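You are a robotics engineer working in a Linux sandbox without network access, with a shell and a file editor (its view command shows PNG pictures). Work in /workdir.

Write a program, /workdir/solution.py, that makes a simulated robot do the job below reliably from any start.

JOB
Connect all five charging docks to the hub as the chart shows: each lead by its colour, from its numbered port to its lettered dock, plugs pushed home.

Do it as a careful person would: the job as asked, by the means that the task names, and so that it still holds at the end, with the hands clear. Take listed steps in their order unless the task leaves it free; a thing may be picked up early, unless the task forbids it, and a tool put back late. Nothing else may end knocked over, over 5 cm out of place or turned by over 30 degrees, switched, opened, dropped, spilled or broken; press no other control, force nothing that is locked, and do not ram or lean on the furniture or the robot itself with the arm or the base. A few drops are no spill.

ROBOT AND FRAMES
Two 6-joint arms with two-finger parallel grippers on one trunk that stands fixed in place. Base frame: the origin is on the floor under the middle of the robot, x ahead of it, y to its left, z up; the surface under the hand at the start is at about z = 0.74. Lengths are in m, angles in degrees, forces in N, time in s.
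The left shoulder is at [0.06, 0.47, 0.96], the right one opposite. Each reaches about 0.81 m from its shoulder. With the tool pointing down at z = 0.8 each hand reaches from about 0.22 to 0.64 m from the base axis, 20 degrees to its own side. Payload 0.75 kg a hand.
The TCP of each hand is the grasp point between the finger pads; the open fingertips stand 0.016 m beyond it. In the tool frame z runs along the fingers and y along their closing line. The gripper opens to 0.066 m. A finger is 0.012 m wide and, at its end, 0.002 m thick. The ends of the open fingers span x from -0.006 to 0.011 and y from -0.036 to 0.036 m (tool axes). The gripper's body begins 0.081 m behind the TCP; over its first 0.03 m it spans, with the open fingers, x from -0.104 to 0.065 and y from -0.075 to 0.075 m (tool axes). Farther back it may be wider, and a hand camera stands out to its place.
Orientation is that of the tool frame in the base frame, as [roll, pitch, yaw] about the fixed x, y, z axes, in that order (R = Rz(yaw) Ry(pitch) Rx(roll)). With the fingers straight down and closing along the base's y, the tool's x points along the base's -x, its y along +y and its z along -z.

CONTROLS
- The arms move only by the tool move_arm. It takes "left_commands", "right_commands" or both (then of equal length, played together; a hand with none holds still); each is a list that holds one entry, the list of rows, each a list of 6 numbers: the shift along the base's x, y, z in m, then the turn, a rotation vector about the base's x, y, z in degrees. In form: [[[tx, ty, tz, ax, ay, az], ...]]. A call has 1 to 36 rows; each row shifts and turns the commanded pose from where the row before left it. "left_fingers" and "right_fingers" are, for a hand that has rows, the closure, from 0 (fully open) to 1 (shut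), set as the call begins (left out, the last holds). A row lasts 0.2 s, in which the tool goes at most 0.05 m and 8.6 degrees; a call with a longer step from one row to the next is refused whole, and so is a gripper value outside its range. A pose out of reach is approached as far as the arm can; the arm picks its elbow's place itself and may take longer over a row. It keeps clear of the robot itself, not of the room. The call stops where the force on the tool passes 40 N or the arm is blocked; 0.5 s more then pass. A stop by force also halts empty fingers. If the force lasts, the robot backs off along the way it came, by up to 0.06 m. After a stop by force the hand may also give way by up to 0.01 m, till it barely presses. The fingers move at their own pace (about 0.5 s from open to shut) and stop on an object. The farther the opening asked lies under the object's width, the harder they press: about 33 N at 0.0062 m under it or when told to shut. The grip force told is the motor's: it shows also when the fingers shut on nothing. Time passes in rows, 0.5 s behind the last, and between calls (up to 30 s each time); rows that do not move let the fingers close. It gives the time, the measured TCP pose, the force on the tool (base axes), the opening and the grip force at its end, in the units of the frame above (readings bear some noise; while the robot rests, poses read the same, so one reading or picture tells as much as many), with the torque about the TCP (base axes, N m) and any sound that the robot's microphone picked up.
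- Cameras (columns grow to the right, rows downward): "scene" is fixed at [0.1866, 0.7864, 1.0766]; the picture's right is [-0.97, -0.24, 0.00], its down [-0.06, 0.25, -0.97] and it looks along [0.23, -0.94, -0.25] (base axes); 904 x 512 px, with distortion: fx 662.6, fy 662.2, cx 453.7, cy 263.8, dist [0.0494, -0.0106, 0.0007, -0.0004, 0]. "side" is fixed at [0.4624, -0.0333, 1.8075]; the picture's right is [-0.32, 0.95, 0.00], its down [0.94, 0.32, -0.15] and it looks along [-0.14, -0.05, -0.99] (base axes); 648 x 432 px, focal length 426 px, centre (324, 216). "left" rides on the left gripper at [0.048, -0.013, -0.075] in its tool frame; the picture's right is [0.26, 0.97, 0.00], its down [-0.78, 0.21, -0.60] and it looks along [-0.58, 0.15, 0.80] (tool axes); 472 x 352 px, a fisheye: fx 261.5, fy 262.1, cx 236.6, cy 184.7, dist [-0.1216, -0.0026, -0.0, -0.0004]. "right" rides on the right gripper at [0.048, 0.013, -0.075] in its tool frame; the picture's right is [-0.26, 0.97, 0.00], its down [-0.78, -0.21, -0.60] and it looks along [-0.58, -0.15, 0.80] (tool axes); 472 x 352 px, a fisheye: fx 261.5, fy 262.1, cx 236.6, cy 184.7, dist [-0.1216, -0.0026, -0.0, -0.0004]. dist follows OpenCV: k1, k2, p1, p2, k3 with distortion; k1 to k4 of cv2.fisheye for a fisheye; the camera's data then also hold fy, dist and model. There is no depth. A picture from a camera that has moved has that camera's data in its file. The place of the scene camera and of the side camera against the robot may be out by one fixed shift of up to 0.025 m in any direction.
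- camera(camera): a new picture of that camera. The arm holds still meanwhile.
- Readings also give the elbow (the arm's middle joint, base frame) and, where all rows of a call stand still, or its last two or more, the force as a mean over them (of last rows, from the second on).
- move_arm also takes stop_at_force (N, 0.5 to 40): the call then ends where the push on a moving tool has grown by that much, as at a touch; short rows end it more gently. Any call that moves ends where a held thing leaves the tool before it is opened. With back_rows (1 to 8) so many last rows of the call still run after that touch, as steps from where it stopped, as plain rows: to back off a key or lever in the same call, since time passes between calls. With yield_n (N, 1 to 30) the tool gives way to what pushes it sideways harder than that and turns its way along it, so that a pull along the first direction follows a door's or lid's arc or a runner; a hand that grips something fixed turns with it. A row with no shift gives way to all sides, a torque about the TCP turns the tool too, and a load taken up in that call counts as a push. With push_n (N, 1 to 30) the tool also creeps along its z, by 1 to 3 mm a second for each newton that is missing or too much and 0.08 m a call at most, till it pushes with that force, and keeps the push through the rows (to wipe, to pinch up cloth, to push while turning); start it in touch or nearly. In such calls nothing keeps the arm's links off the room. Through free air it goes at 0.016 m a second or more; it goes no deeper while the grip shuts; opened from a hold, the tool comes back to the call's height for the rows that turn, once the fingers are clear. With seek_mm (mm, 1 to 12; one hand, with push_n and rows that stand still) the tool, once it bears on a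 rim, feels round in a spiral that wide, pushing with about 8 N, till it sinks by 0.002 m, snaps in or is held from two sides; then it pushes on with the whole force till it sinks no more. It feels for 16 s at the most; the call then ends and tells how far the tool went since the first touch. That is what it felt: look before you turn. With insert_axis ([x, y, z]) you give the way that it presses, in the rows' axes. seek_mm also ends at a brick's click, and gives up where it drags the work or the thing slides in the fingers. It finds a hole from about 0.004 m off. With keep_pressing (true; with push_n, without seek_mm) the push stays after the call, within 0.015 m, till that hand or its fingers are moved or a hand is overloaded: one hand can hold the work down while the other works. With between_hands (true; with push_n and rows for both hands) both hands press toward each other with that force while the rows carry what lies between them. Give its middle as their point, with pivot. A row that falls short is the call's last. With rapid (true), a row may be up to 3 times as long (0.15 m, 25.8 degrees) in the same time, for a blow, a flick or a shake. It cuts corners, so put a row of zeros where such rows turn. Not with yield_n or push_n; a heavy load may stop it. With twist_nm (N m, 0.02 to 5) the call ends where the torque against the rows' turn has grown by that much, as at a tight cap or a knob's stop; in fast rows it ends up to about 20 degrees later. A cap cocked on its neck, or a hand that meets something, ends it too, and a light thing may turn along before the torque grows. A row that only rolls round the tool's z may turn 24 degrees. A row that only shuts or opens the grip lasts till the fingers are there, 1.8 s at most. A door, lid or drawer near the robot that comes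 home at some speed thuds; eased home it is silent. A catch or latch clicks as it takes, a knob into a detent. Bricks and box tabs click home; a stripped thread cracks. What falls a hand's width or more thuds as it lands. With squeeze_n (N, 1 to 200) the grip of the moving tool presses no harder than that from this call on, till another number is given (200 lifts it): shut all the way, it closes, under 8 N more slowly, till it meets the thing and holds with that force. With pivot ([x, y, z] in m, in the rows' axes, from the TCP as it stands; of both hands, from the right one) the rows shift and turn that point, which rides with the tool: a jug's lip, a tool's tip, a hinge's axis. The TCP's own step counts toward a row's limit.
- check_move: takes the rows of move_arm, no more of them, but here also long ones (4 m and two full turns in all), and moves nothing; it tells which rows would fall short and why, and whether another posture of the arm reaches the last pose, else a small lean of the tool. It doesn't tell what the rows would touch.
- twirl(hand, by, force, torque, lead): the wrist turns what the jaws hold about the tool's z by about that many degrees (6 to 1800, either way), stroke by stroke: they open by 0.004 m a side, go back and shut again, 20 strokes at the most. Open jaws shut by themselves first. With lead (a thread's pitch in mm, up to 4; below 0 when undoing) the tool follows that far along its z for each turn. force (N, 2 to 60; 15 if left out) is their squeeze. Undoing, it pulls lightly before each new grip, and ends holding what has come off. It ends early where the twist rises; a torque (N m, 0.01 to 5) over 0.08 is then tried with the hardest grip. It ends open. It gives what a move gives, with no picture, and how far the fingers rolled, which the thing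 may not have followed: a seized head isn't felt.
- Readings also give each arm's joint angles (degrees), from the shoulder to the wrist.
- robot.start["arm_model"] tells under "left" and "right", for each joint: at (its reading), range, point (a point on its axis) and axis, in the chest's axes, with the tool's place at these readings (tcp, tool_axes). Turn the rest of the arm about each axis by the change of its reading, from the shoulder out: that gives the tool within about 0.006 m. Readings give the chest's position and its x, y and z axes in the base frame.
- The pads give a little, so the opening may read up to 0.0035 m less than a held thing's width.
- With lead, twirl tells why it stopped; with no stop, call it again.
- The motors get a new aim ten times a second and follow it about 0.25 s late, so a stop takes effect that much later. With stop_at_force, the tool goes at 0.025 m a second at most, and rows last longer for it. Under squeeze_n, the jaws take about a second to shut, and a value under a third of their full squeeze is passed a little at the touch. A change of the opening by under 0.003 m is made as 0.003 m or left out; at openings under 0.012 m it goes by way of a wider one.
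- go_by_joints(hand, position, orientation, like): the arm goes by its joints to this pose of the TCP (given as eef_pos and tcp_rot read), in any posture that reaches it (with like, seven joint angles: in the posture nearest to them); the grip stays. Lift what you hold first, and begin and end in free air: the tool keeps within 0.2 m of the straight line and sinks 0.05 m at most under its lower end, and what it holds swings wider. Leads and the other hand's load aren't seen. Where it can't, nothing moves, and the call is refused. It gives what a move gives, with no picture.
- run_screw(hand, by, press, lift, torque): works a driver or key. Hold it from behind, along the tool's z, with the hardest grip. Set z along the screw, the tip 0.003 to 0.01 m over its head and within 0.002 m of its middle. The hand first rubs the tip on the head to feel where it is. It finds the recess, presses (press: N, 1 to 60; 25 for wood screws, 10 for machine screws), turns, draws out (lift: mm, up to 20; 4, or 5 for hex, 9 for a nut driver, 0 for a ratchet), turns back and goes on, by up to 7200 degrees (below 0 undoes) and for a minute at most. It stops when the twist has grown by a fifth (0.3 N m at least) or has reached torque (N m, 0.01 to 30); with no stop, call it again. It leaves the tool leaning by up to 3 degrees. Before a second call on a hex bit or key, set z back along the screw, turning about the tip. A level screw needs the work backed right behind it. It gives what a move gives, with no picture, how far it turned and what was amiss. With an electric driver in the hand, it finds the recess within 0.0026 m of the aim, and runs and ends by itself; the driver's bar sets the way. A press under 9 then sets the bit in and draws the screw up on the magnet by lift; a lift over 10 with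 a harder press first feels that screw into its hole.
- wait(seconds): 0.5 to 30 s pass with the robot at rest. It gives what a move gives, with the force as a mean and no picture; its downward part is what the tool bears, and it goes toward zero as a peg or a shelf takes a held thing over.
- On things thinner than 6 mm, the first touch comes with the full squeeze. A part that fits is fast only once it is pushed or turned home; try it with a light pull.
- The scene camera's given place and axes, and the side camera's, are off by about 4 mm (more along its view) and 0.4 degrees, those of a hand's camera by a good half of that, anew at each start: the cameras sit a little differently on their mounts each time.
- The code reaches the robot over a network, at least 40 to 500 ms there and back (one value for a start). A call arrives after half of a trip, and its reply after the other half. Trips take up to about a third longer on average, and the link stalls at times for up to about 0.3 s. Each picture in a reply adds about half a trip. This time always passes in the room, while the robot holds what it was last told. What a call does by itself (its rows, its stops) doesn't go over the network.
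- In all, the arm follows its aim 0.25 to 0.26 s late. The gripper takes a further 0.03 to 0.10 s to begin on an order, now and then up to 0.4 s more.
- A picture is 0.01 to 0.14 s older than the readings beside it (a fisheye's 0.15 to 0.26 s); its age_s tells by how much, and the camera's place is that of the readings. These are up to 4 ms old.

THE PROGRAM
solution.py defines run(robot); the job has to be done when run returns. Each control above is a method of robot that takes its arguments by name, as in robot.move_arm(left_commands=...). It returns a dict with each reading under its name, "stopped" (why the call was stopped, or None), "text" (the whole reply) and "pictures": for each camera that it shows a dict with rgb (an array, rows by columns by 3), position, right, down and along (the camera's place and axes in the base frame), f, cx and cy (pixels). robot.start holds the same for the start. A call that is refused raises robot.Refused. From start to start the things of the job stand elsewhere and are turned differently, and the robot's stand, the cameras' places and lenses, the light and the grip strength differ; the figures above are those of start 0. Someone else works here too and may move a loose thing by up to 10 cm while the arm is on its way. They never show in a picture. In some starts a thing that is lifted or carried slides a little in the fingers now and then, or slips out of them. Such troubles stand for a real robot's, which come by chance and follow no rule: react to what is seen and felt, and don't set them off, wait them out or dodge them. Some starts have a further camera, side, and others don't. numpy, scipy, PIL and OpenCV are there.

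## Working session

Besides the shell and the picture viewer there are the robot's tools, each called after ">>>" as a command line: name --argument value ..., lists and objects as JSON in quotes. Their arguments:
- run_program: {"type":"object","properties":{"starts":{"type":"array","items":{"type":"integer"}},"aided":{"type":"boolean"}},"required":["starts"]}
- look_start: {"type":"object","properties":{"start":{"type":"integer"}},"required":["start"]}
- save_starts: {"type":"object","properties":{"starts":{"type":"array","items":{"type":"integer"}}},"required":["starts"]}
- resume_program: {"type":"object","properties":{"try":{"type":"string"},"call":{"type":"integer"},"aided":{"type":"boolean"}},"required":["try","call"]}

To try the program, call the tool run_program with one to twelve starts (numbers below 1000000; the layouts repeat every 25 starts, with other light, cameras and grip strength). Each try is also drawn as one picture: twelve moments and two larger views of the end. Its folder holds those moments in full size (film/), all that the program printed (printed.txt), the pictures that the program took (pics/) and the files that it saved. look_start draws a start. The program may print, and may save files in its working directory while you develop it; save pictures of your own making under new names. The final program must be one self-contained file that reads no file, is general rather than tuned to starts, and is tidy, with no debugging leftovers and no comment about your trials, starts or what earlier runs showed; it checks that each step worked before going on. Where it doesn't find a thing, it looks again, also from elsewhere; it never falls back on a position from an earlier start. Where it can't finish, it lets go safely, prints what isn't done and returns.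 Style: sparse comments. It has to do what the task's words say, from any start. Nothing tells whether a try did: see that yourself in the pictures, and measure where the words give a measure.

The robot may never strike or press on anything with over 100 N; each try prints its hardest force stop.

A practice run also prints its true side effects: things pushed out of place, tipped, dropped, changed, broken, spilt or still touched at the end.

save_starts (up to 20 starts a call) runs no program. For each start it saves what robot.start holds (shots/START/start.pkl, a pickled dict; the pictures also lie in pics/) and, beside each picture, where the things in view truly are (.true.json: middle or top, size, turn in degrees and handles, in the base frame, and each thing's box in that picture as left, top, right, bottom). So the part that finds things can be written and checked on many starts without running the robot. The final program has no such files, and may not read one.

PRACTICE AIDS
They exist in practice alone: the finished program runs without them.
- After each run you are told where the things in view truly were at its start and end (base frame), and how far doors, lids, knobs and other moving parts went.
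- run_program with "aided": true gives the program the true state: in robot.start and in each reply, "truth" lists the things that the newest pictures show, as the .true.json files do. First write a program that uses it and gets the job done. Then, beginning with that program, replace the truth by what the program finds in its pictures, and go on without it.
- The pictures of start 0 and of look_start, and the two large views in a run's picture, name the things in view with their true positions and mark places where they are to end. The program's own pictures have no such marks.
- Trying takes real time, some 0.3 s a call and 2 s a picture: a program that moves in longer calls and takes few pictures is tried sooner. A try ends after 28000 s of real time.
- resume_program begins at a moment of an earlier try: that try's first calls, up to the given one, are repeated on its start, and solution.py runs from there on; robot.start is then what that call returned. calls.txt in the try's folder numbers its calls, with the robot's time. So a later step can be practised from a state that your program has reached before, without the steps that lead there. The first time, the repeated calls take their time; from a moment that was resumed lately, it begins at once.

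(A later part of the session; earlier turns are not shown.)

```bash
cd /workdir; cat src/c_view.py src/d_bench.py
```

```text
# ---------------------------------------------------------------- pictures

# One finger in the tool frame (mm), y counted from its pad.
TIP_NEAR, TIP_FAR, TIP_OUTER = np.array([[7.8, 0, 15.8], [-1.7, 0.1, 15.8], [7.8, 2.7, 15.8]])
NECK, HEEL = np.array([[18.4, 25.3, -36.7], [-25.7, 6.6, -51.6]])
FINGER = [
    [TIP_NEAR, TIP_FAR, TIP_OUTER, TIP_FAR + 2 * Y, NECK, HEEL, (18, 4.5, -36.7), (-27, 26, -51.6), (-27, 7, -57),
     (17, 26, -56.5)],
    [(18 + 7.5 * np.cos(t), y, -46.5 + 10 * np.sin(t)) for t in np.radians([-90, -55, -20, 15, 50, 90]) for y in (6, 27)],
    [(x, y, z) for x in (-27, 17.5) for y in (7, 27) for z in (-55, -90)]]

EDGE = np.dtype([("point", float, 3), ("tangent", float, 3), ("bright", float, 3), ("faces", float, (2, 3)),
                 ("radius", float), ("line", bool), ("part", int)])


def straight_edge(start, end, count, bright, faces=0, radius=0, line=False):
    """Samples of a step toward the bright side, or of a thin light line."""
    edges = np.zeros(count, EDGE)
    span = np.subtract(end, start)
    edges["point"] = start + np.outer((np.arange(count) + 1) / (count + 1), span)
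    edges["tangent"], edges["bright"], edges["faces"] = unit(span), bright, faces
    edges["radius"], edges["line"] = radius, line
    return edges


def sample(image, uv):
    uv = np.asarray(uv, np.float32)
    flat = uv.reshape(-1, 2)
    padded = np.resize(flat, (-(-len(flat) // 1024) + 1, 1024, 2)) if len(flat) else np.zeros((1, 1, 2), np.float32)
    values = cv2.remap(image, padded, None, cv2.INTER_LINEAR)
    return values.reshape(-1, *image.shape[2:])[:len(flat)].reshape(uv.shape[:-1] + image.shape[2:])


def blur(image, sigma):
    return cv2.GaussianBlur(image, (0, 0), sigma)


def across(uv, normal, reach):
    """Pixel positions on short lines across edges, three side by side."""
    steps = np.arange(-reach - 4, reach + 4.01, 0.25)
    tangent = normal[:, ::-1] * [1, -1]
    lines = uv[:, None] + steps[:, None] * normal[:, None]
    return steps, lines + np.array([-0.8, 0, 0.8])[:, None, None, None] * tangent[:, None]


def peak(steps, response, reach):
    """Offset and height of the best nearby peak on each line."""
    steps, response = steps[16:-16], response[:, 16:-16]
    crest = (response[:, 1:-1] >= response[:, :-2]) & (response[:, 1:-1] >= response[:, 2:])
    best = (crest * (response * np.exp(-0.5 * (steps / reach) ** 2))[:, 1:-1]).argmax(1)
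    rows = np.arange(len(best))
    before, top, after = (response[rows, best + k] for k in range(3))
    fine = np.clip(0.5 * (before - after) / (before - 2 * top + after - 1e-9), -1, 1)
    return steps[best + 1] + 0.25 * fine, np.maximum(top, 0) * crest[rows, best]


def robust(residual, scale):
    return 1 / (1 + (residual / scale) ** 2) ** 2


def picture_pose(picture):
    return from_axes(picture["position"], [picture["right"], picture["down"], picture["along"]])


class View:
    """A fisheye picture and the pose of its camera."""
    FIELD = 62 * DEG

    def __init__(self, picture, pose):
        self.rgb, self.pose = picture["rgb"].astype(np.float32), pose
        self.focal, self.centre = np.array([picture["f"], picture["fy"]]), np.array([picture["cx"], picture["cy"]])
        self.distortion = np.r_[picture["dist"][3::-1], 1]
        self.arm, self.q, self.tracked, self.fit = None, None, False, 0
        self.grey = 16 * np.sqrt(self.rgb[..., 0])
        self.free = np.zeros(self.grey.shape, np.float32)
        rim = self.pixels(np.array([np.sin(self.FIELD), 0, np.cos(self.FIELD)]))[0] - self.centre[0]
        cv2.circle(self.free, self.centre.round().astype(int), int(rim), 1, -1)
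        self.free[:3] = self.free[-3:] = self.free[:, :3] = self.free[:, -3:] = 0

    @property
    def eye(self):
        return self.pose[:3, 3]

    def pixels(self, local):
        radius = np.hypot(local[..., 0], local[..., 1]) + 1e-12
        angle = np.minimum(np.arctan2(radius, local[..., 2]), 1.45)
        return local[..., :2] * (angle * np.polyval(self.distortion, angle ** 2) / radius)[..., None] * self.focal + self.centre

    def project(self, points):
        return self.pixels((points - self.eye) @ self.pose[:3, :3])

    def shows(self, points):
        return sample(self.free, self.project(points)) > 0.99

    def outline(self, corners):
        """The silhouette of a convex body, as a ring of its corners."""
        rays = unit(corners - self.eye)
        middle = unit(rays.mean(0))
        plane = np.linalg.svd(middle[None])[2][1:]
        flat = (rays / (rays @ middle)[:, None]) @ plane.T
        return corners[cv2.convexHull(flat.astype(np.float32), returnPoints=False)[:, 0]]

    def cover(self, bodies, margin=0):
        """The pixels that these convex bodies take up."""
        mask = np.zeros(self.grey.shape, np.uint8)
        for corners in bodies:
            ring = self.outline(corners)
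            dense = ring[:, None] + np.linspace(0, 1, 10)[:, None] * (np.roll(ring, -1, 0) - ring)[:, None]
            if (unit(dense - self.eye) @ self.pose[:3, 2]).max() > np.cos(self.FIELD):
                cv2.fillPoly(mask, [(16 * self.project(dense.reshape(-1, 3))).astype(np.int32)], 1, shift=4)
        return cv2.dilate(mask, cv2.getStructuringElement(cv2.MORPH_ELLIPSE, (2 * margin + 1,) * 2)) > 0

    def normals(self, points, tangents, toward):
        uv = self.project(points)
        normal = unit(self.project(points + 1e-4 * tangents) - uv)[:, ::-1] * [1, -1]
        side = ((self.project(points + 1e-4 * toward) - uv) * normal).sum(1)
        return uv, np.where(side[:, None] < 0, -normal, normal)

    def match(self, edges, reach):
        """Where the edges really are: pixel, normal and weight for each."""
        uv, normal = self.normals(edges["point"], edges["tangent"], edges["bright"])
        steps, lines = across(uv, normal, reach)
        profile = sample(self.grey, lines).mean(0)
        response = np.where(edges["line"][:, None], -16 * gaussian_filter1d(profile, 3, order=2),
                            4 * gaussian_filter1d(profile, 2.5, order=1))
        offset, height = peak(steps, response, reach)
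        return uv + offset[:, None] * normal, normal, np.minimum(height / 4, 1) ** 2

    def misfit(self, points, target, normal):
        """Residuals along the normals in pixels, and their gradients by the points."""
        uv = self.project(points)
        gradient = np.stack([((self.project(points + 1e-5 * axis) - uv) * normal).sum(1) for axis in (X, Y, Z)], 1)
        return ((uv - target) * normal).sum(1), gradient / 1e-5

    def slopes(self, sigma):
        """Brightness gradients of capped length, spread over sigma pixels."""
        smooth = blur(self.grey, 1.0)
        gradient = np.dstack([cv2.Sobel(smooth, cv2.CV_32F, 1, 0), cv2.Sobel(smooth, cv2.CV_32F, 0, 1)]) / 8
        return blur(gradient * (self.free / np.maximum(np.linalg.norm(gradient, axis=2), 4))[..., None], sigma)


def on_fingers(points, width):
    points = np.array(points) * MM + Y * width / 2
    return [points, points * [1, -1, 1]]


def fingers(tool, width):
    return [transform(tool, side) for hull in FINGER for side in on_fingers(hull, width)]


def fit_mount(picture, mount):
    """The camera's true pose on the hand, from the edges of the open fingers."""
    lines = [(TIP_OUTER, 0.25 * TIP_OUTER + 0.75 * NECK, 14, (1, 1, 0.5)),
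             (TIP_FAR, 0.2 * TIP_FAR + 0.8 * HEEL, 20, (-1, -1, 0.2)), (TIP_NEAR, TIP_FAR, 3, (0, -1, 1))]
    edges = np.concatenate([straight_edge(*ends, count, np.multiply(bright, (1, sign, 1)))
                            for *line, count, bright in lines for ends, sign in zip(on_fingers(line, Arm.OPEN), (1, -1))])
    view, change = View(picture, mount), np.zeros(6)
    shifts = np.mgrid[-11:12, -11:12, -10:11:2].reshape(3, -1).T * MM
    normal = view.normals(edges["point"], edges["tangent"], edges["bright"])[1]
    scores = (sample(view.slopes(2), view.project(edges["point"] - shifts[:, None])) * normal).sum((1, 2))
    change[:3] = shifts[scores.argmax()]
    view.pose = twisted(mount, change)
    prior = np.diag(np.r_[np.full(3, 4 * MM), np.full(3, 0.25 * DEG)] ** -2)
    for reach in (6, 4, 3, 2, 2):
        target, normal, weight = view.match(edges, reach)
        for _ in range(2):
            residual, gradient = view.misfit(edges["point"], target, normal)
            jacobian = np.c_[-gradient, np.cross(gradient, edges["point"] - view.eye)]
            weighted = jacobian.T * weight * robust(residual, 0.6 * reach) * 2
            change -= np.linalg.solve(weighted @ jacobian + prior, weighted @ residual + prior @ change)
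            view.pose = twisted(mount, change)
    return view.pose


# ---------------------------------------------------------------- hub and docks

def box(low, high):
    return np.array([(x, y, z) for x in (low[0], high[0]) for y in (low[1], high[1]) for z in (low[2], high[2])])


def box_edges(low, high, polarity):
    edges, ends = [], np.array([low, high])
    for along in range(3):
        first, second = (along + 1) % 3, (along + 2) % 3
        for i, j in np.ndindex(2, 2):
            line = ends.copy()
            line[:, first], line[:, second] = ends[i, first], ends[j, second]
            faces = np.eye(3)[[first, second]] * [[2 * i - 1], [2 * j - 1]]
            count = int((high[along] - low[along]) / (5 * MM))
            edges.append(straight_edge(*line, count, -polarity * faces.sum(0), faces))
    return edges


class Hub:
    """The hub's shape, from the foot of its front's middle."""
    LOW, HIGH = np.array([[0, -97, 0], [74, 97, 55]]) * MM
    SOCKETS = np.array([(0, 36 * k, 32.1) for k in (2, 1, 0, -1, -2)]) * MM
    BODIES = [box(LOW, HIGH)]
    LABELS, LABEL_PLACES = "12345", [((20.5, 0, 22.9), X, 26), ((0, 0, 14), Z, 13.2)]
    KIND = "flat"

    @classmethod
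    def edges(cls):
        edges = box_edges(cls.LOW, cls.HIGH, -1)
        for socket in cls.SOCKETS:
            corners = socket + np.array([(0, 1, 1), (0, 1, -1), (0, -1, -1), (0, -1, 1)]) * (0, 6.9 * MM, 3.1 * MM)
            edges += [straight_edge(corners[k - 1], corners[k], 3 if k % 2 else 5, 0, -X, line=True) for k in range(4)]
        return np.concatenate(edges)


class Dock:
    """A dock's shape with its battery, from the foot of its front's middle."""
    LOW, HIGH = np.array([[0, -25.6, 0], [63.3, 25.6, 50.2]]) * MM
    SOCKETS = np.array([(0, 0, 32.4)]) * MM
    BODIES = [box(LOW, HIGH), box((40, -7, 50), (54, 7, 100)) * MM]
    LABELS, LABEL_PLACES = "ABCDE", [((18.5, 0, 17.8), X, 23), ((0, 0, -21.1), Z, 14.6)]
    KIND = "round"

    @classmethod
    def edges(cls):
        edges = box_edges(cls.LOW, cls.HIGH, 1)
        for angle in np.arange(12) * 30 * DEG:
            outward = rot(angle * X) @ Y
            point, tangent = cls.SOCKETS[0] + 2.9 * MM * outward, np.cross(X, outward) * MM
            edges.append(straight_edge(point - tangent, point + tangent, 1, outward, -X))
        battery = np.array([(47, 0, 58), (47, 0, 98)]) * MM
        return np.concatenate(edges + [straight_edge(*battery, 5, side, 0, 7 * MM) for side in (Y, -Y)])


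class Bench:
    """A Kalman filter over where the hub and docks stand and how each hand's true pose differs from its reading.

    For each arm it holds joint offsets, flex under gravity, a shift of the base and a part that changes with posture.
    """
    OFFSETS, FLEX, BASE, LOCAL = slice(0, 6), slice(6, 9), slice(9, 12), slice(12, 18)
    SPREAD = np.r_[np.radians([1.5, 1.5, 2, 3, 3, 3.5, 0.7, 0.7, 0.7]), np.full(3, 3 * MM),
                   np.radians([0.2, 0.25, 0.3, 0.5, 0.5, 0.5])]
    SIZE = len(SPREAD)

    def __init__(self, arms):
        self.first = {arm: k * self.SIZE for k, arm in enumerate(arms)}
        self.state, self.cov = np.zeros(2 * self.SIZE), np.diag(np.tile(self.SPREAD, 2) ** 2)
        self.last_q = {arm: arm.q for arm in arms}
        self.parts, self.edges = [], np.zeros(0, EDGE)

    def places(self, state=None):
        flat = (self.state if state is None else state)[2 * self.SIZE:].reshape(-1, 2)
        return np.c_[flat, np.full(len(flat), TABLE)]

    def front(self):
        return self.places()[:, 0].min()

    def bodies(self):
        return [body + place for part, place in zip(self.parts, self.places()) for body in part.BODIES]

    def tool(self, arm, q, state=None):
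        """The tool's true pose at the read joint angles, and its Jacobian by the arm's part of the state."""
        own = (self.state if state is None else state)[self.first[arm]:][:self.SIZE]
        flex = np.zeros((6, 3))
        flex[[1, 2, 4], [0, 1, 2]] = arm.chain.forward(q)[1][2, [1, 2, 4]] / [0.4, 0.4, 0.15]
        pose, jacobian = arm.chain.forward(q + own[self.OFFSETS] + flex @ own[self.FLEX] + own[self.LOCAL])
        return shifted(pose, own[self.BASE]), np.c_[jacobian, jacobian @ flex, np.eye(6, 3), jacobian]

    def true(self, arm):
        return self.tool(arm, arm.q)[0]

    def reading_for(self, arm, pose):
        """What the arm reads when its tool truly has this pose."""
        q = arm.chain.solve(pose, arm.rest)
        for _ in range(3):
            reading = twisted(arm.chain.forward(q)[0], twist(self.tool(arm, q)[0], pose))
            q = arm.chain.solve(reading, q)
        return reading

    def camera(self, view, state):
        """Sets the view's pose; gives the Jacobian of that pose by the state."""
        tool, by_own = self.tool(view.arm, view.q, state)
        view.pose = tool @ view.arm.mount
        jacobian = np.zeros((6, len(state)))
        by_own[:3] += np.cross(by_own[3:].T, view.eye - tool[:3, 3]).T
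        jacobian[:, self.first[view.arm]:][:, :self.SIZE] = by_own
        return jacobian

    def advance(self, view):
        """Lets the posture-bound part of the error fade with the way that the arm has come."""
        kept = np.exp(-np.linalg.norm(view.q - self.last_q[view.arm]) / 1.2 - 0.015)
        self.last_q[view.arm] = view.q
        local = np.arange(self.SIZE)[self.LOCAL] + self.first[view.arm]
        self.state[local] *= kept
        self.cov[local] *= kept
        self.cov[:, local] *= kept
        self.cov[local, local] += (1 - kept ** 2) * self.SPREAD[self.LOCAL] ** 2
        self.camera(view, self.state)

    def visible(self, view, edges, places):
        """The edges in sight, as they lie in the room."""
        edges = edges.copy()
        edges["point"] += places[edges["part"]]
        sight = unit(view.eye - edges["point"])
        sideways = unit(edges["bright"] - sight * (sight * edges["bright"]).sum(1, keepdims=True)) * [1, 1, 0]
        edges["point"] += edges["radius"][:, None] * unit(sideways)
        facing = (edges["faces"] @ sight[..., None])[..., 0]
        on_face = (edges["faces"][:, 0] == edges["faces"][:, 1]).all(1)
        seen = np.where(on_face, facing[:, 0] > 0.3, (facing.prod(1) < 0) & (facing.max(1) > 0.15))
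        seen = (seen | (edges["radius"] > 0)) & view.shows(edges["point"])
        for part, place in zip(self.parts, places):
            hits = (np.array([part.LOW + MM, part.HIGH - MM])[:, None] + place - edges["point"]) / (sight + 1e-12)
            seen &= hits.min(0).max(1) > np.minimum(hits.max(0).min(1), np.where(hits.max(0).min(1) > 0, 9, -9))
        return edges[seen]

    def guesses(self, view, count, tries):
        """States drawn from the filter's belief whose edges fall best on the picture's gradients."""
        by_state = self.camera(view, self.state)
        edges = self.visible(view, self.edges[~self.edges["line"]], self.places())
        if len(edges) < 6:
            return []
        edges = edges[::len(edges) // 150 + 1]
        normal = view.normals(edges["point"], edges["tangent"], edges["bright"])[1]
        root, dice = np.linalg.cholesky(self.cov), np.random.default_rng(0)
        draws = 1.3 * dice.standard_normal((tries, len(self.state)))
        for sigma, keep in ((4, 40), (2.5, 40), (1.5, 0)):
            changes = draws @ root.T
            twists, shifts = changes @ by_state.T, changes[:, 2 * self.SIZE:].reshape(len(draws), -1, 2)
            points = edges["point"] - view.eye - twists[:, None, :3]
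            points[..., :2] += shifts[:, edges["part"]]
            uv = view.pixels(points @ (Rotation.from_rotvec(twists[:, 3:]).as_matrix() @ view.pose[:3, :3]))
            order = np.argsort(-(sample(view.slopes(sigma), uv) * normal).sum((1, 2)))
            if keep:
                jitter = min(0.6, sigma / np.sqrt(uv.var(0).mean()))
                draws = np.repeat(draws[order[:keep]], 25, 0)
                draws += jitter * dice.standard_normal(draws.shape) * (np.arange(len(draws)) % 25 > 0)[:, None]
        chosen = []
        for index in order:
            if len(chosen) < count and all(np.abs(uv[index] - uv[other]).mean() > 2.5 for other in chosen):
                chosen.append(index)
        return list(self.state + changes[chosen])

    def align(self, view, state, reaches):
        """Fits the state to the edges near it; gives its score, the state, its information and the edges' weights."""
        prior = np.linalg.inv(self.cov)
        for reach in reaches:
            self.camera(view, state)
            start = self.places(state)
            edges = self.visible(view, self.edges, start)
            if len(edges) < 6:
                return -np.inf, state, prior, edges, np.zeros(len(edges))
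            target, normal, strength = view.match(edges, reach)
            for _ in range(3):
                by_state = self.camera(view, state)
                points = edges["point"] + (self.places(state) - start)[edges["part"]]
                residual, gradient = view.misfit(points, target, normal)
                jacobian = np.c_[-gradient, np.cross(gradient, points - view.eye)] @ by_state
                for axis in range(2):
                    jacobian[np.arange(len(edges)), 2 * self.SIZE + 2 * edges["part"] + axis] = gradient[:, axis]
                weight = strength * robust(residual, 0.6 * reach)
                information = prior + (jacobian.T * weight) @ jacobian
                state = state - np.linalg.solve(information, jacobian.T @ (weight * residual) + prior @ (state - self.state))
        return weight.sum() - 0.5 * (state - self.state) @ prior @ (state - self.state), state, information, edges, weight

    def track(self, view, count=3, tries=1000, needed=0.3):
        """Corrects the filter and the view's pose by the picture, if enough of the newest part or of all fits."""
        starts = [self.state] + (self.guesses(view, count, tries) if count else [])
        fits = [self.align(view, state, (5, 3, 2, 1.5)) for state in starts]
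        score, state, information, edges, weight = max(fits, key=lambda fit: fit[0])
        view.fit = score / max(len(edges), 1)
        if score > 8 and view.fit > needed:
            self.state, self.cov = state, np.linalg.inv((information + information.T) / 2)
            view.tracked = True
        self.camera(view, self.state)
        return view.tracked

    def add(self, part, place, spread):
        edges = part.edges()
        edges["part"] = len(self.parts)
        self.parts, self.edges = self.parts + [part], np.concatenate([self.edges, edges])
        self.state, self.cov = np.r_[self.state, place[:2]], np.pad(self.cov, (0, 2))
        self.cov[-2:, -2:] = np.diag(np.square(spread))

    def find_hub(self, view):
        before = self.parts, self.edges, self.state, self.cov
        ahead = view.eye + 0.28 * unit(view.pose[:3, 2] * [1, 1, 0])
        self.add(Hub, ahead, (0.03, 0.08))
        if not self.track(view, 8, 12000, 0.45):
            self.parts, self.edges, self.state, self.cov = before

    def find_docks(self, view):
        """Looks along the hub's row for docks that are not known yet."""
        grid = np.mgrid[-0.03:0.031:0.005, -0.55:0.55:0.003, 0:1].reshape(3, -1).T + self.places()[0]
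        edges = Dock.edges()
        points = grid[:, None] + edges["point"] + edges["radius"][:, None] * edges["bright"]
        facing = np.einsum("gei,eki->gek", view.eye - points, edges["faces"])
        uv, normal = view.normals(points.reshape(-1, 3), *(np.tile(edges[key], (len(grid), 1)) for key in ("tangent", "bright")))
        agreement = (sample(view.slopes(1.5), uv) * normal).sum(1).reshape(len(grid), -1)
        frontal = np.abs(grid[:, 1] - view.eye[1]) < 0.8 * (grid[:, 0] - view.eye[0])
        scores = (agreement * (facing.prod(2) <= 0)).sum(1) * view.shows(grid + Dock.SOCKETS[0]) * frontal
        for _ in range(7):
            for part, place in zip(self.parts, self.places()):
                scores[np.abs(grid[:, 1] - place[1]) < part.HIGH[1] + 1.2 * Dock.HIGH[1]] = 0
            best = scores.argmax()
            if len(self.parts) > len(Dock.LABELS) or scores[best] < 4:
                return
            scores[np.abs(grid[:, 1] - grid[best, 1]) < 0.012] = 0
            before = self.parts, self.edges, self.state, self.cov
            self.add(Dock, grid[best], (0.008, 0.005))
            *_, state, information, seen, weight = self.align(view, self.state, (4, 3, 2, 1.5))
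            own = seen["part"] == len(self.parts) - 1
            hole = own & (seen["faces"] == -X).all((1, 2))
            labels = label_scores(view, Dock, self.places(state)[-1] + Dock.SOCKETS[0])
            if own.sum() > 30 and weight[own].mean() > 0.35 and weight[hole].sum() > 5 and any(
                    fit.max() > 0.55 for fit, _ in labels):
                self.state = np.r_[self.state[:-2], state[-2:]]
            else:
                self.parts, self.edges, self.state, self.cov = before
            self.camera(view, self.state)
```

```bash
cd /workdir; cat src/e_plugs.py src/f_read.py
```

```text
# ---------------------------------------------------------------- plugs

# Tints as log(red / green), log(blue / green), against the table's.
TINTS = {"red": (1.18, -0.17), "yellow": (0.31, -1.35), "green": (-0.72, -0.52), "blue": (-0.39, 0.53),
         "white": (0.09, -0.1)}


def turned(*rings):
    """A body of revolution about x, from (x, radius) in mm."""
    angles = np.arange(20) * 18 * DEG
    return np.array([(x, r * np.cos(a), r * np.sin(a)) for x, r in rings for a in angles]) * MM


class Shape:
    """A plug, from the middle of its grip; its tip points along x."""

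    def __init__(self, grip, tip, width, height):
        self.grip, self.tip, self.width, self.lift = grip, X * tip * MM, width * MM, height * MM / 2
        self.bodies = [grip, turned((-14, 3.95), (-23, 2.85))]
        self.stub = turned((-23, 2), (-38, 2))
        self.rear = np.minimum(grip, (-8 * MM, 1, 1))
        self.travel = (tip - 14.4) * MM

    def lying(self, x, y, yaw):
        return frame((x, y, TABLE + self.lift), rot(yaw * Z))


ROUNDING = 1.5 * unit(np.array([step for step in np.ndindex(3, 3, 3) if step != (1, 1, 1)]) - 1.0)
SHAPES = {"flat": Shape((box((-12.3, -6.8, -3.15), (12.3, 6.8, 3.15))[:, None] + ROUNDING).reshape(-1, 3) * MM, 21.4, 17, 10),
          "round": Shape(turned((-14.2, 5.1), (-13.5, 5.8), (-8, 6.2), (8, 6.2), (13.5, 5.8), (14.2, 5.1)), 20.2, 12, 12)}


def tint(rgb, neutral):
    level = np.log((rgb + 5) / (neutral + 5))
    return level[..., ::2] - level[..., 1:2]


def likeness(rgb, neutral, colour):
    """How surely, from 0 to 1, pixels have a lead's colour."""
    shade, wanted = tint(rgb, neutral), np.array(TINTS[colour], np.float32)
    share, size = shade @ wanted / (wanted @ wanted), np.linalg.norm(shade, axis=-1)
    lit = ramp(rgb.max(-1) / neutral.max(-1), 0.2, 0.32)
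    if colour == "white":
        return ramp(share, 0.2, 0.55) * ramp(size, 0.42, 0.3) * ramp(rgb[..., 1] / neutral[..., 1], 0.33, 0.45)
    return ramp(share, 0.22, 0.5) * ramp(share * np.linalg.norm(wanted) / (size + 1e-6), 0.82, 0.92) * lit


class Sighting:
    def __init__(self, colour, kind, pose, score, detail):
        self.colour, self.kind, self.pose, self.score, self.detail = colour, kind, pose, score, detail

    @property
    def place(self):
        return self.pose[:3, 3]

    @property
    def trust(self):
        return (self.score - 0.45) * min(self.detail, 5)


class Plan:
    """A view of the table before the row, redrawn from above at the height of lying plugs, a millimetre to a pixel."""
    CORNER = np.array([0.15, -0.62, TABLE + 5.5 * MM])
    GRID = np.moveaxis(np.mgrid[:450, :1240, :1][..., 0], 0, -1) * MM + CORNER

    def __init__(self, view, front, standing):
        self.view = view
        uv = view.project(self.GRID)
        rgb = sample(view.rgb, uv)
        distance = np.linalg.norm(self.GRID - view.eye, axis=-1)
        self.detail = np.float32((view.eye[2] - TABLE) ** 0.5 / distance ** 1.5)
        self.valid = sample(view.free * ~view.cover(standing, 1), uv) > 0.99
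        self.valid &= (self.detail > 1.5) & (view.eye[2] - TABLE > 0.25 * distance) & (self.GRID[..., 0] < front + 0.01)
        bare = rgb[self.valid & (self.GRID[..., 0] > 0.24) & (np.abs(self.GRID[..., 1]) < 0.45)]
        self.neutral = np.median(bare[::7], axis=0) if len(bare) > 1500 else None
        self.colours = {colour: np.zeros(self.valid.shape, np.float32) for colour in TINTS}
        if self.neutral is None:
            self.valid[:] = False
            return
        around = np.float32(cv2.medianBlur(np.where(self.valid[..., None], rgb, self.neutral).astype(np.uint8), 61))
        for colour, layer in self.colours.items():
            layer[self.valid] = likeness(rgb[self.valid], around[self.valid] if colour == "white" else self.neutral, colour)
        fringes = cv2.dilate(np.maximum(self.colours["red"], self.colours["yellow"]), np.ones((7, 7)))
        lighter = rgb[..., 0] / (around[..., 0] + 1) + 0.3 * ramp(self.detail, 3, 4.2)
        self.colours["white"] *= ramp(lighter, 0.88, 1.08) * ramp(fringes, 0.5, 0.1)

    @classmethod
    def cells(cls, points):
        return (np.asarray(points)[..., 1::-1] - cls.CORNER[1::-1]) / MM

    def at(self, layer, points):
        return sample(np.float32(layer), self.cells(points))

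    def overlooks(self, sighting):
        """Whether a plug would show here at least as well as it did."""
        ring = transform(sighting.pose, box((-36, -12, 0), (20, 12, 0)) * MM)
        return self.at(self.valid, ring).min() > 0.99 and self.at(self.detail, sighting.place) > min(3.5, sighting.detail)

    def bridges(self, upper, lower):
        """Square millimetres in which the one lead interrupts the other, and so lies on it."""
        cells = np.argwhere(self.colours[upper] > 0.5)[:, ::-1]
        angles = np.arange(0, 180, 10) * DEG
        rays = np.c_[np.cos(angles), np.sin(angles)][:, None] * np.arange(3, 17, 1.5)[:, None]
        flanks = [sample(self.colours[lower], cells[:, None, None] + side * rays).max(2) for side in (1, -1)]
        return (np.minimum(*flanks) > 0.5).any(1).sum()

    def stencils(self, shape, pose, half, shaded):
        """Where a plug at this pose shows, with or without its shaded side, and a band round it."""
        whole, lit = np.zeros((2, 6 * half + 3, 6 * half + 3), np.uint8)
        for body in shape.bodies + [shape.stub]:
            rays = transform(pose, body) - self.view.eye
            hits = self.view.eye + rays * (self.CORNER[2] - self.view.eye[2]) / rays[:, 2:]
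            corners = np.int32(3 * (self.cells(hits) - self.cells(pose[:3, 3]) + half) + 1.5)
            cv2.fillConvexPoly(whole, cv2.convexHull(corners), 1)
            cv2.fillConvexPoly(lit, cv2.convexHull(corners[shaded | (body[:, 2] > 0.4 * body[:, 2].max())]), 1)
        band = cv2.dilate(whole, np.ones((37, 37))) - whole
        return [cv2.resize(np.float32(mask), (2 * half + 1,) * 2, interpolation=cv2.INTER_AREA) for mask in (lit, band)]

    def plugs(self, colour):
        """The plugs of a colour that lie in sight, surest first."""
        half, slack, layer, found = 46, 10, self.colours[colour], []
        hidden = np.max([~self.valid] + [other for other in self.colours.values() if other is not layer], axis=0)
        evidence = np.pad(np.maximum(layer, 0.4 * hidden), half + slack, constant_values=0.4)
        thickness = blur(layer, 7) * (blur(layer, 3) > 0.7)
        cable = cv2.dilate(layer, np.ones((3, 3)))
        yaws = np.arange(0, 360, 4) * DEG
        rays = np.c_[np.cos(yaws), np.sin(yaws), 0 * yaws][:, None] * np.arange(16, 37)[:, None] * -MM
        for _ in range(5):
            row, column = np.unravel_index(thickness.argmax(), thickness.shape)
            if thickness[row, column] < 0.35:
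                break
            cv2.circle(thickness, (int(column), int(row)), 20, 0, -1)
            window = evidence[row:, column:][:2 * (half + slack) + 1, :2 * (half + slack) + 1]

            def trial(kind, yaw):
                pose = SHAPES[kind].lying(*self.GRID[row, column, :2], yaw)
                lit, band = self.stencils(SHAPES[kind], pose, half, colour != "white")
                inside, outside = (cv2.matchTemplate(window, mask, cv2.TM_CCORR) for mask in (lit, band))
                scores = inside / (lit.sum() + outside)
                step = np.array(np.unravel_index(scores.argmax(), scores.shape)) - slack
                return Sighting(colour, kind, shifted(pose, np.r_[step, 0] * MM), scores.max(), self.detail[row, column])

            tails = self.at(cable, self.GRID[row, column] + rays).mean(1)
            if tails.max() > 0.45:
                rough = [max((trial(kind, yaws[tails.argmax()] + turn * DEG) for turn in range(-24, 25, 8)),
                             key=lambda s: s.score) for kind in SHAPES]
                found.append(max((trial(s.kind, heading(s.pose) + turn * DEG) for s in rough for turn in (-3, 0, 3)),
                                 key=lambda s: s.score))
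        found = sorted((s for s in found if s.score > 0.58), key=lambda s: -s.score)
        return [s for k, s in enumerate(found) if all(np.linalg.norm(s.place - t.place) > 16 * MM for t in found[:k])]


def contour(view, shape, pose):
    """Points on the plug's silhouette, with their tangents and outward directions."""
    bodies, pieces = [transform(pose, body) for body in shape.bodies + [shape.stub]], []
    for index, body in enumerate(bodies[:-1]):
        ring = view.outline(body)
        ring = np.vstack([ring, ring[:1]])
        way = np.r_[0, np.cumsum(np.linalg.norm(np.diff(view.project(ring), axis=0), axis=1))]
        marks = np.linspace(0, way[-1], int(np.clip(way[-1] / 3, 12, 60)), endpoint=False)
        points, ahead = (np.stack([np.interp(marks + k, way, ring[:, axis], period=way[-1]) for axis in range(3)], 1)
                         for k in (0, 0.5))
        clear = view.free * ~view.cover(bodies[:index] + bodies[index + 1:], 2)
        sight = unit(points - view.eye)
        outward = sight - unit(body.mean(0) - view.eye)
        pieces.append(np.stack([points, unit(ahead - points), outward])[:, sample(clear, view.project(points)) > 0.99])
    return np.concatenate(pieces, 1)


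def fit_plug(view, neutral, colour, kind, expected, spread, start=None, reaches=(7, 5, 3, 2, 2)):
    """Fits a plug's pose to its silhouette; spread is the doubt along and about its own axes.

    Gives the pose and the share of the silhouette that fits.
    """
    pose, prior, share = expected if start is None else start, np.diag(np.asarray(spread) ** -2.0), 0
    soft = 16 * np.sqrt(view.rgb)
    for reach in reaches:
        points, tangents, outward = contour(view, SHAPES[kind], pose)
        if len(points) < 12:
            return expected, 0
        uv, normal = view.normals(points, tangents, outward)
        steps, lines = across(uv, normal, reach)
        profile = sample(soft, lines).mean(0)
        own = likeness((profile / 16) ** 2, neutral, colour)
        beyond = 1 - np.roll(own, -9, 1)
        if colour == "white":
            beyond = np.maximum(beyond, 0.7 * ramp(np.roll(profile, 9, 1) / (np.roll(profile, -9, 1) + 1), 1.05, 1.2)[..., 0])
        change = 4 * np.linalg.norm(gaussian_filter1d(profile, 2.5, axis=1, order=1), axis=2)
        offset, height = peak(steps, change * gaussian_filter1d(np.roll(own, 9, 1) * beyond, 3), reach)
        target, local = uv + offset[:, None] * normal, transform(inverse(pose), points)
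        for _ in range(3):
            residual, gradient = view.misfit(transform(pose, local), target, normal)
            gradient = gradient @ pose[:3, :3]
            jacobian = np.c_[gradient, np.cross(local, gradient)]
            weight = np.minimum(height / 5, 1) ** 2 * robust(residual, 0.7 * reach)
            away = twist(np.eye(4), inverse(expected) @ pose)
            step = -np.linalg.solve((jacobian.T * weight) @ jacobian + prior, jacobian.T @ (weight * residual) + prior @ away)
            pose = pose @ twisted(np.eye(4), step)
        share = weight.mean()
    return pose, share


# ---------------------------------------------------------------- labels and chart

GLYPH = 20


def glyph_stencil(char, height):
    canvas = np.zeros((160, 160), np.uint8)
    cv2.putText(canvas, char, (30, 120), cv2.FONT_HERSHEY_SIMPLEX, 4, 255, 15)
    left, top, wide, high = cv2.boundingRect(canvas)
    size = round(height * (0.7 if char.isdigit() and char != "1" else 1.1 * wide / high)), height
    stencil = cv2.resize(canvas[top:top + high, left:left + wide], size, interpolation=cv2.INTER_AREA)
    return blur(np.pad(stencil, ((2, 2), (2 + (height - size[0]) // 2,) * 2)).astype(np.float32), 1)


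def glyph_scores(patch, alphabet):
    """How well each character fits a patch; digits are light on dark, letters dark on light."""
    patch = np.float32(patch if alphabet.isdigit() else -patch)
    return np.array([max(cv2.matchTemplate(patch, glyph_stencil(char, GLYPH + change), cv2.TM_CCOEFF_NORMED).max()
                         for change in (-2, 0, 2)) for char in alphabet])


PATCH = np.moveaxis(np.mgrid[-16:17, -16:17], 0, -1) / GLYPH


def label_scores(view, part, socket):
    """The scores of the label on top of and on the front of a socket, where in sight, each with its weight."""
    results = []
    for (place, up, height), face in zip(part.LABEL_PLACES, (Z, -X)):
        centre = socket + np.array(place) * MM
        points = centre - height * MM * (PATCH[..., :1] * up + PATCH[..., 1:] * Y)
        sight = view.eye - centre
        rows = height * MM * view.focal[0] * (sight @ face) / (sight @ sight)
        if rows > 6 and view.shows(points[3:-3, 5:-5]).all():
            results.append((glyph_scores(sample(view.grey, view.project(points)), part.LABELS), min(rows, 15)))
    return results


def assignment(scores):
    """The best one-to-one choice of a column for each row, or None unless it is clearly the best."""
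    rows, columns = linear_sum_assignment(scores, maximize=True)
    chosen = scores[rows, columns]
    swaps = chosen[:, None] + chosen - scores[:, columns] - scores[:, columns].T + np.eye(len(rows))
    return columns if np.sort(chosen)[1] > 0.45 and swaps.min() > 0.08 else None


def chart_bars(view, depth):
    """The view redrawn on an upright plane, and the two ends of each coloured bar in it."""
    z, y = np.mgrid[1.1:0.76:-MM, 0.6:-0.6:-MM]
    uv = view.project(np.dstack([np.full(y.shape, depth), y, z]))
    rgb, valid = sample(view.rgb, uv), sample(view.free, uv) > 0.99
    neutral, bars = np.median(rgb[valid][::11], axis=0), {}
    for colour in ("red", "yellow", "green", "blue"):
        mask = np.uint8((likeness(rgb, neutral, colour) > 0.9) & valid)
        count, labels, stats, _ = cv2.connectedComponentsWithStats(mask)
        long = [k for k in range(1, count) if stats[k, 2] > 100 and 4 < stats[k, 4] / stats[k, 2] < 20]
        if long:
            points = np.argwhere(labels == max(long, key=lambda k: stats[k, 4]))[:, ::-1]
            middle = points.mean(0)
            way = np.linalg.svd(points - middle, full_matrices=False)[2][0]
            way *= np.sign(way[0])
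            bars[colour] = middle + np.outer(np.percentile((points - middle) @ way, [0.5, 99.5]), way)
    return rgb, bars


def read_chart(view, depth):
    """For each colour the port's number and the dock's letter, or None if this view does not tell."""
    rgb, bars = chart_bars(view, depth)
    if len(bars) < 4:
        return None
    pitch, length, readings = 31, 200, []
    for white in range(5):
        colours = sorted(bars, key=lambda colour: bars[colour][:, 1].mean())
        colours.insert(white, "white")
        seen = np.concatenate([bars[colour] for colour in colours if colour in bars])
        drawn = np.array([(50.0 + u, pitch * (row + 1)) for row in range(5) if row != white for u in (0, length)])
        warp = cv2.findHomography(seen, drawn)[0]
        if warp is None or np.abs(cv2.perspectiveTransform(seen[None], warp)[0] - drawn).max() > 2.5:
            continue
        sheet = cv2.warpPerspective(np.sqrt(rgb.mean(2)), warp, (length + 100, 6 * pitch))
        tables = [np.array([glyph_scores(cv2.getRectSubPix(sheet, (31, 29), (column, pitch * (row + 1))), part.LABELS)
                            for row in range(5)]) for part, column in ((Hub, 33), (Dock, length + 70))]
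        ports, docks = map(assignment, tables)
        if ports is not None and docks is not None:
            readings.append({colour: (Hub.LABELS[port], Dock.LABELS[dock]) for colour, port, dock in zip(colours, ports, docks)})
    return readings[0] if len(readings) == 1 else None
```

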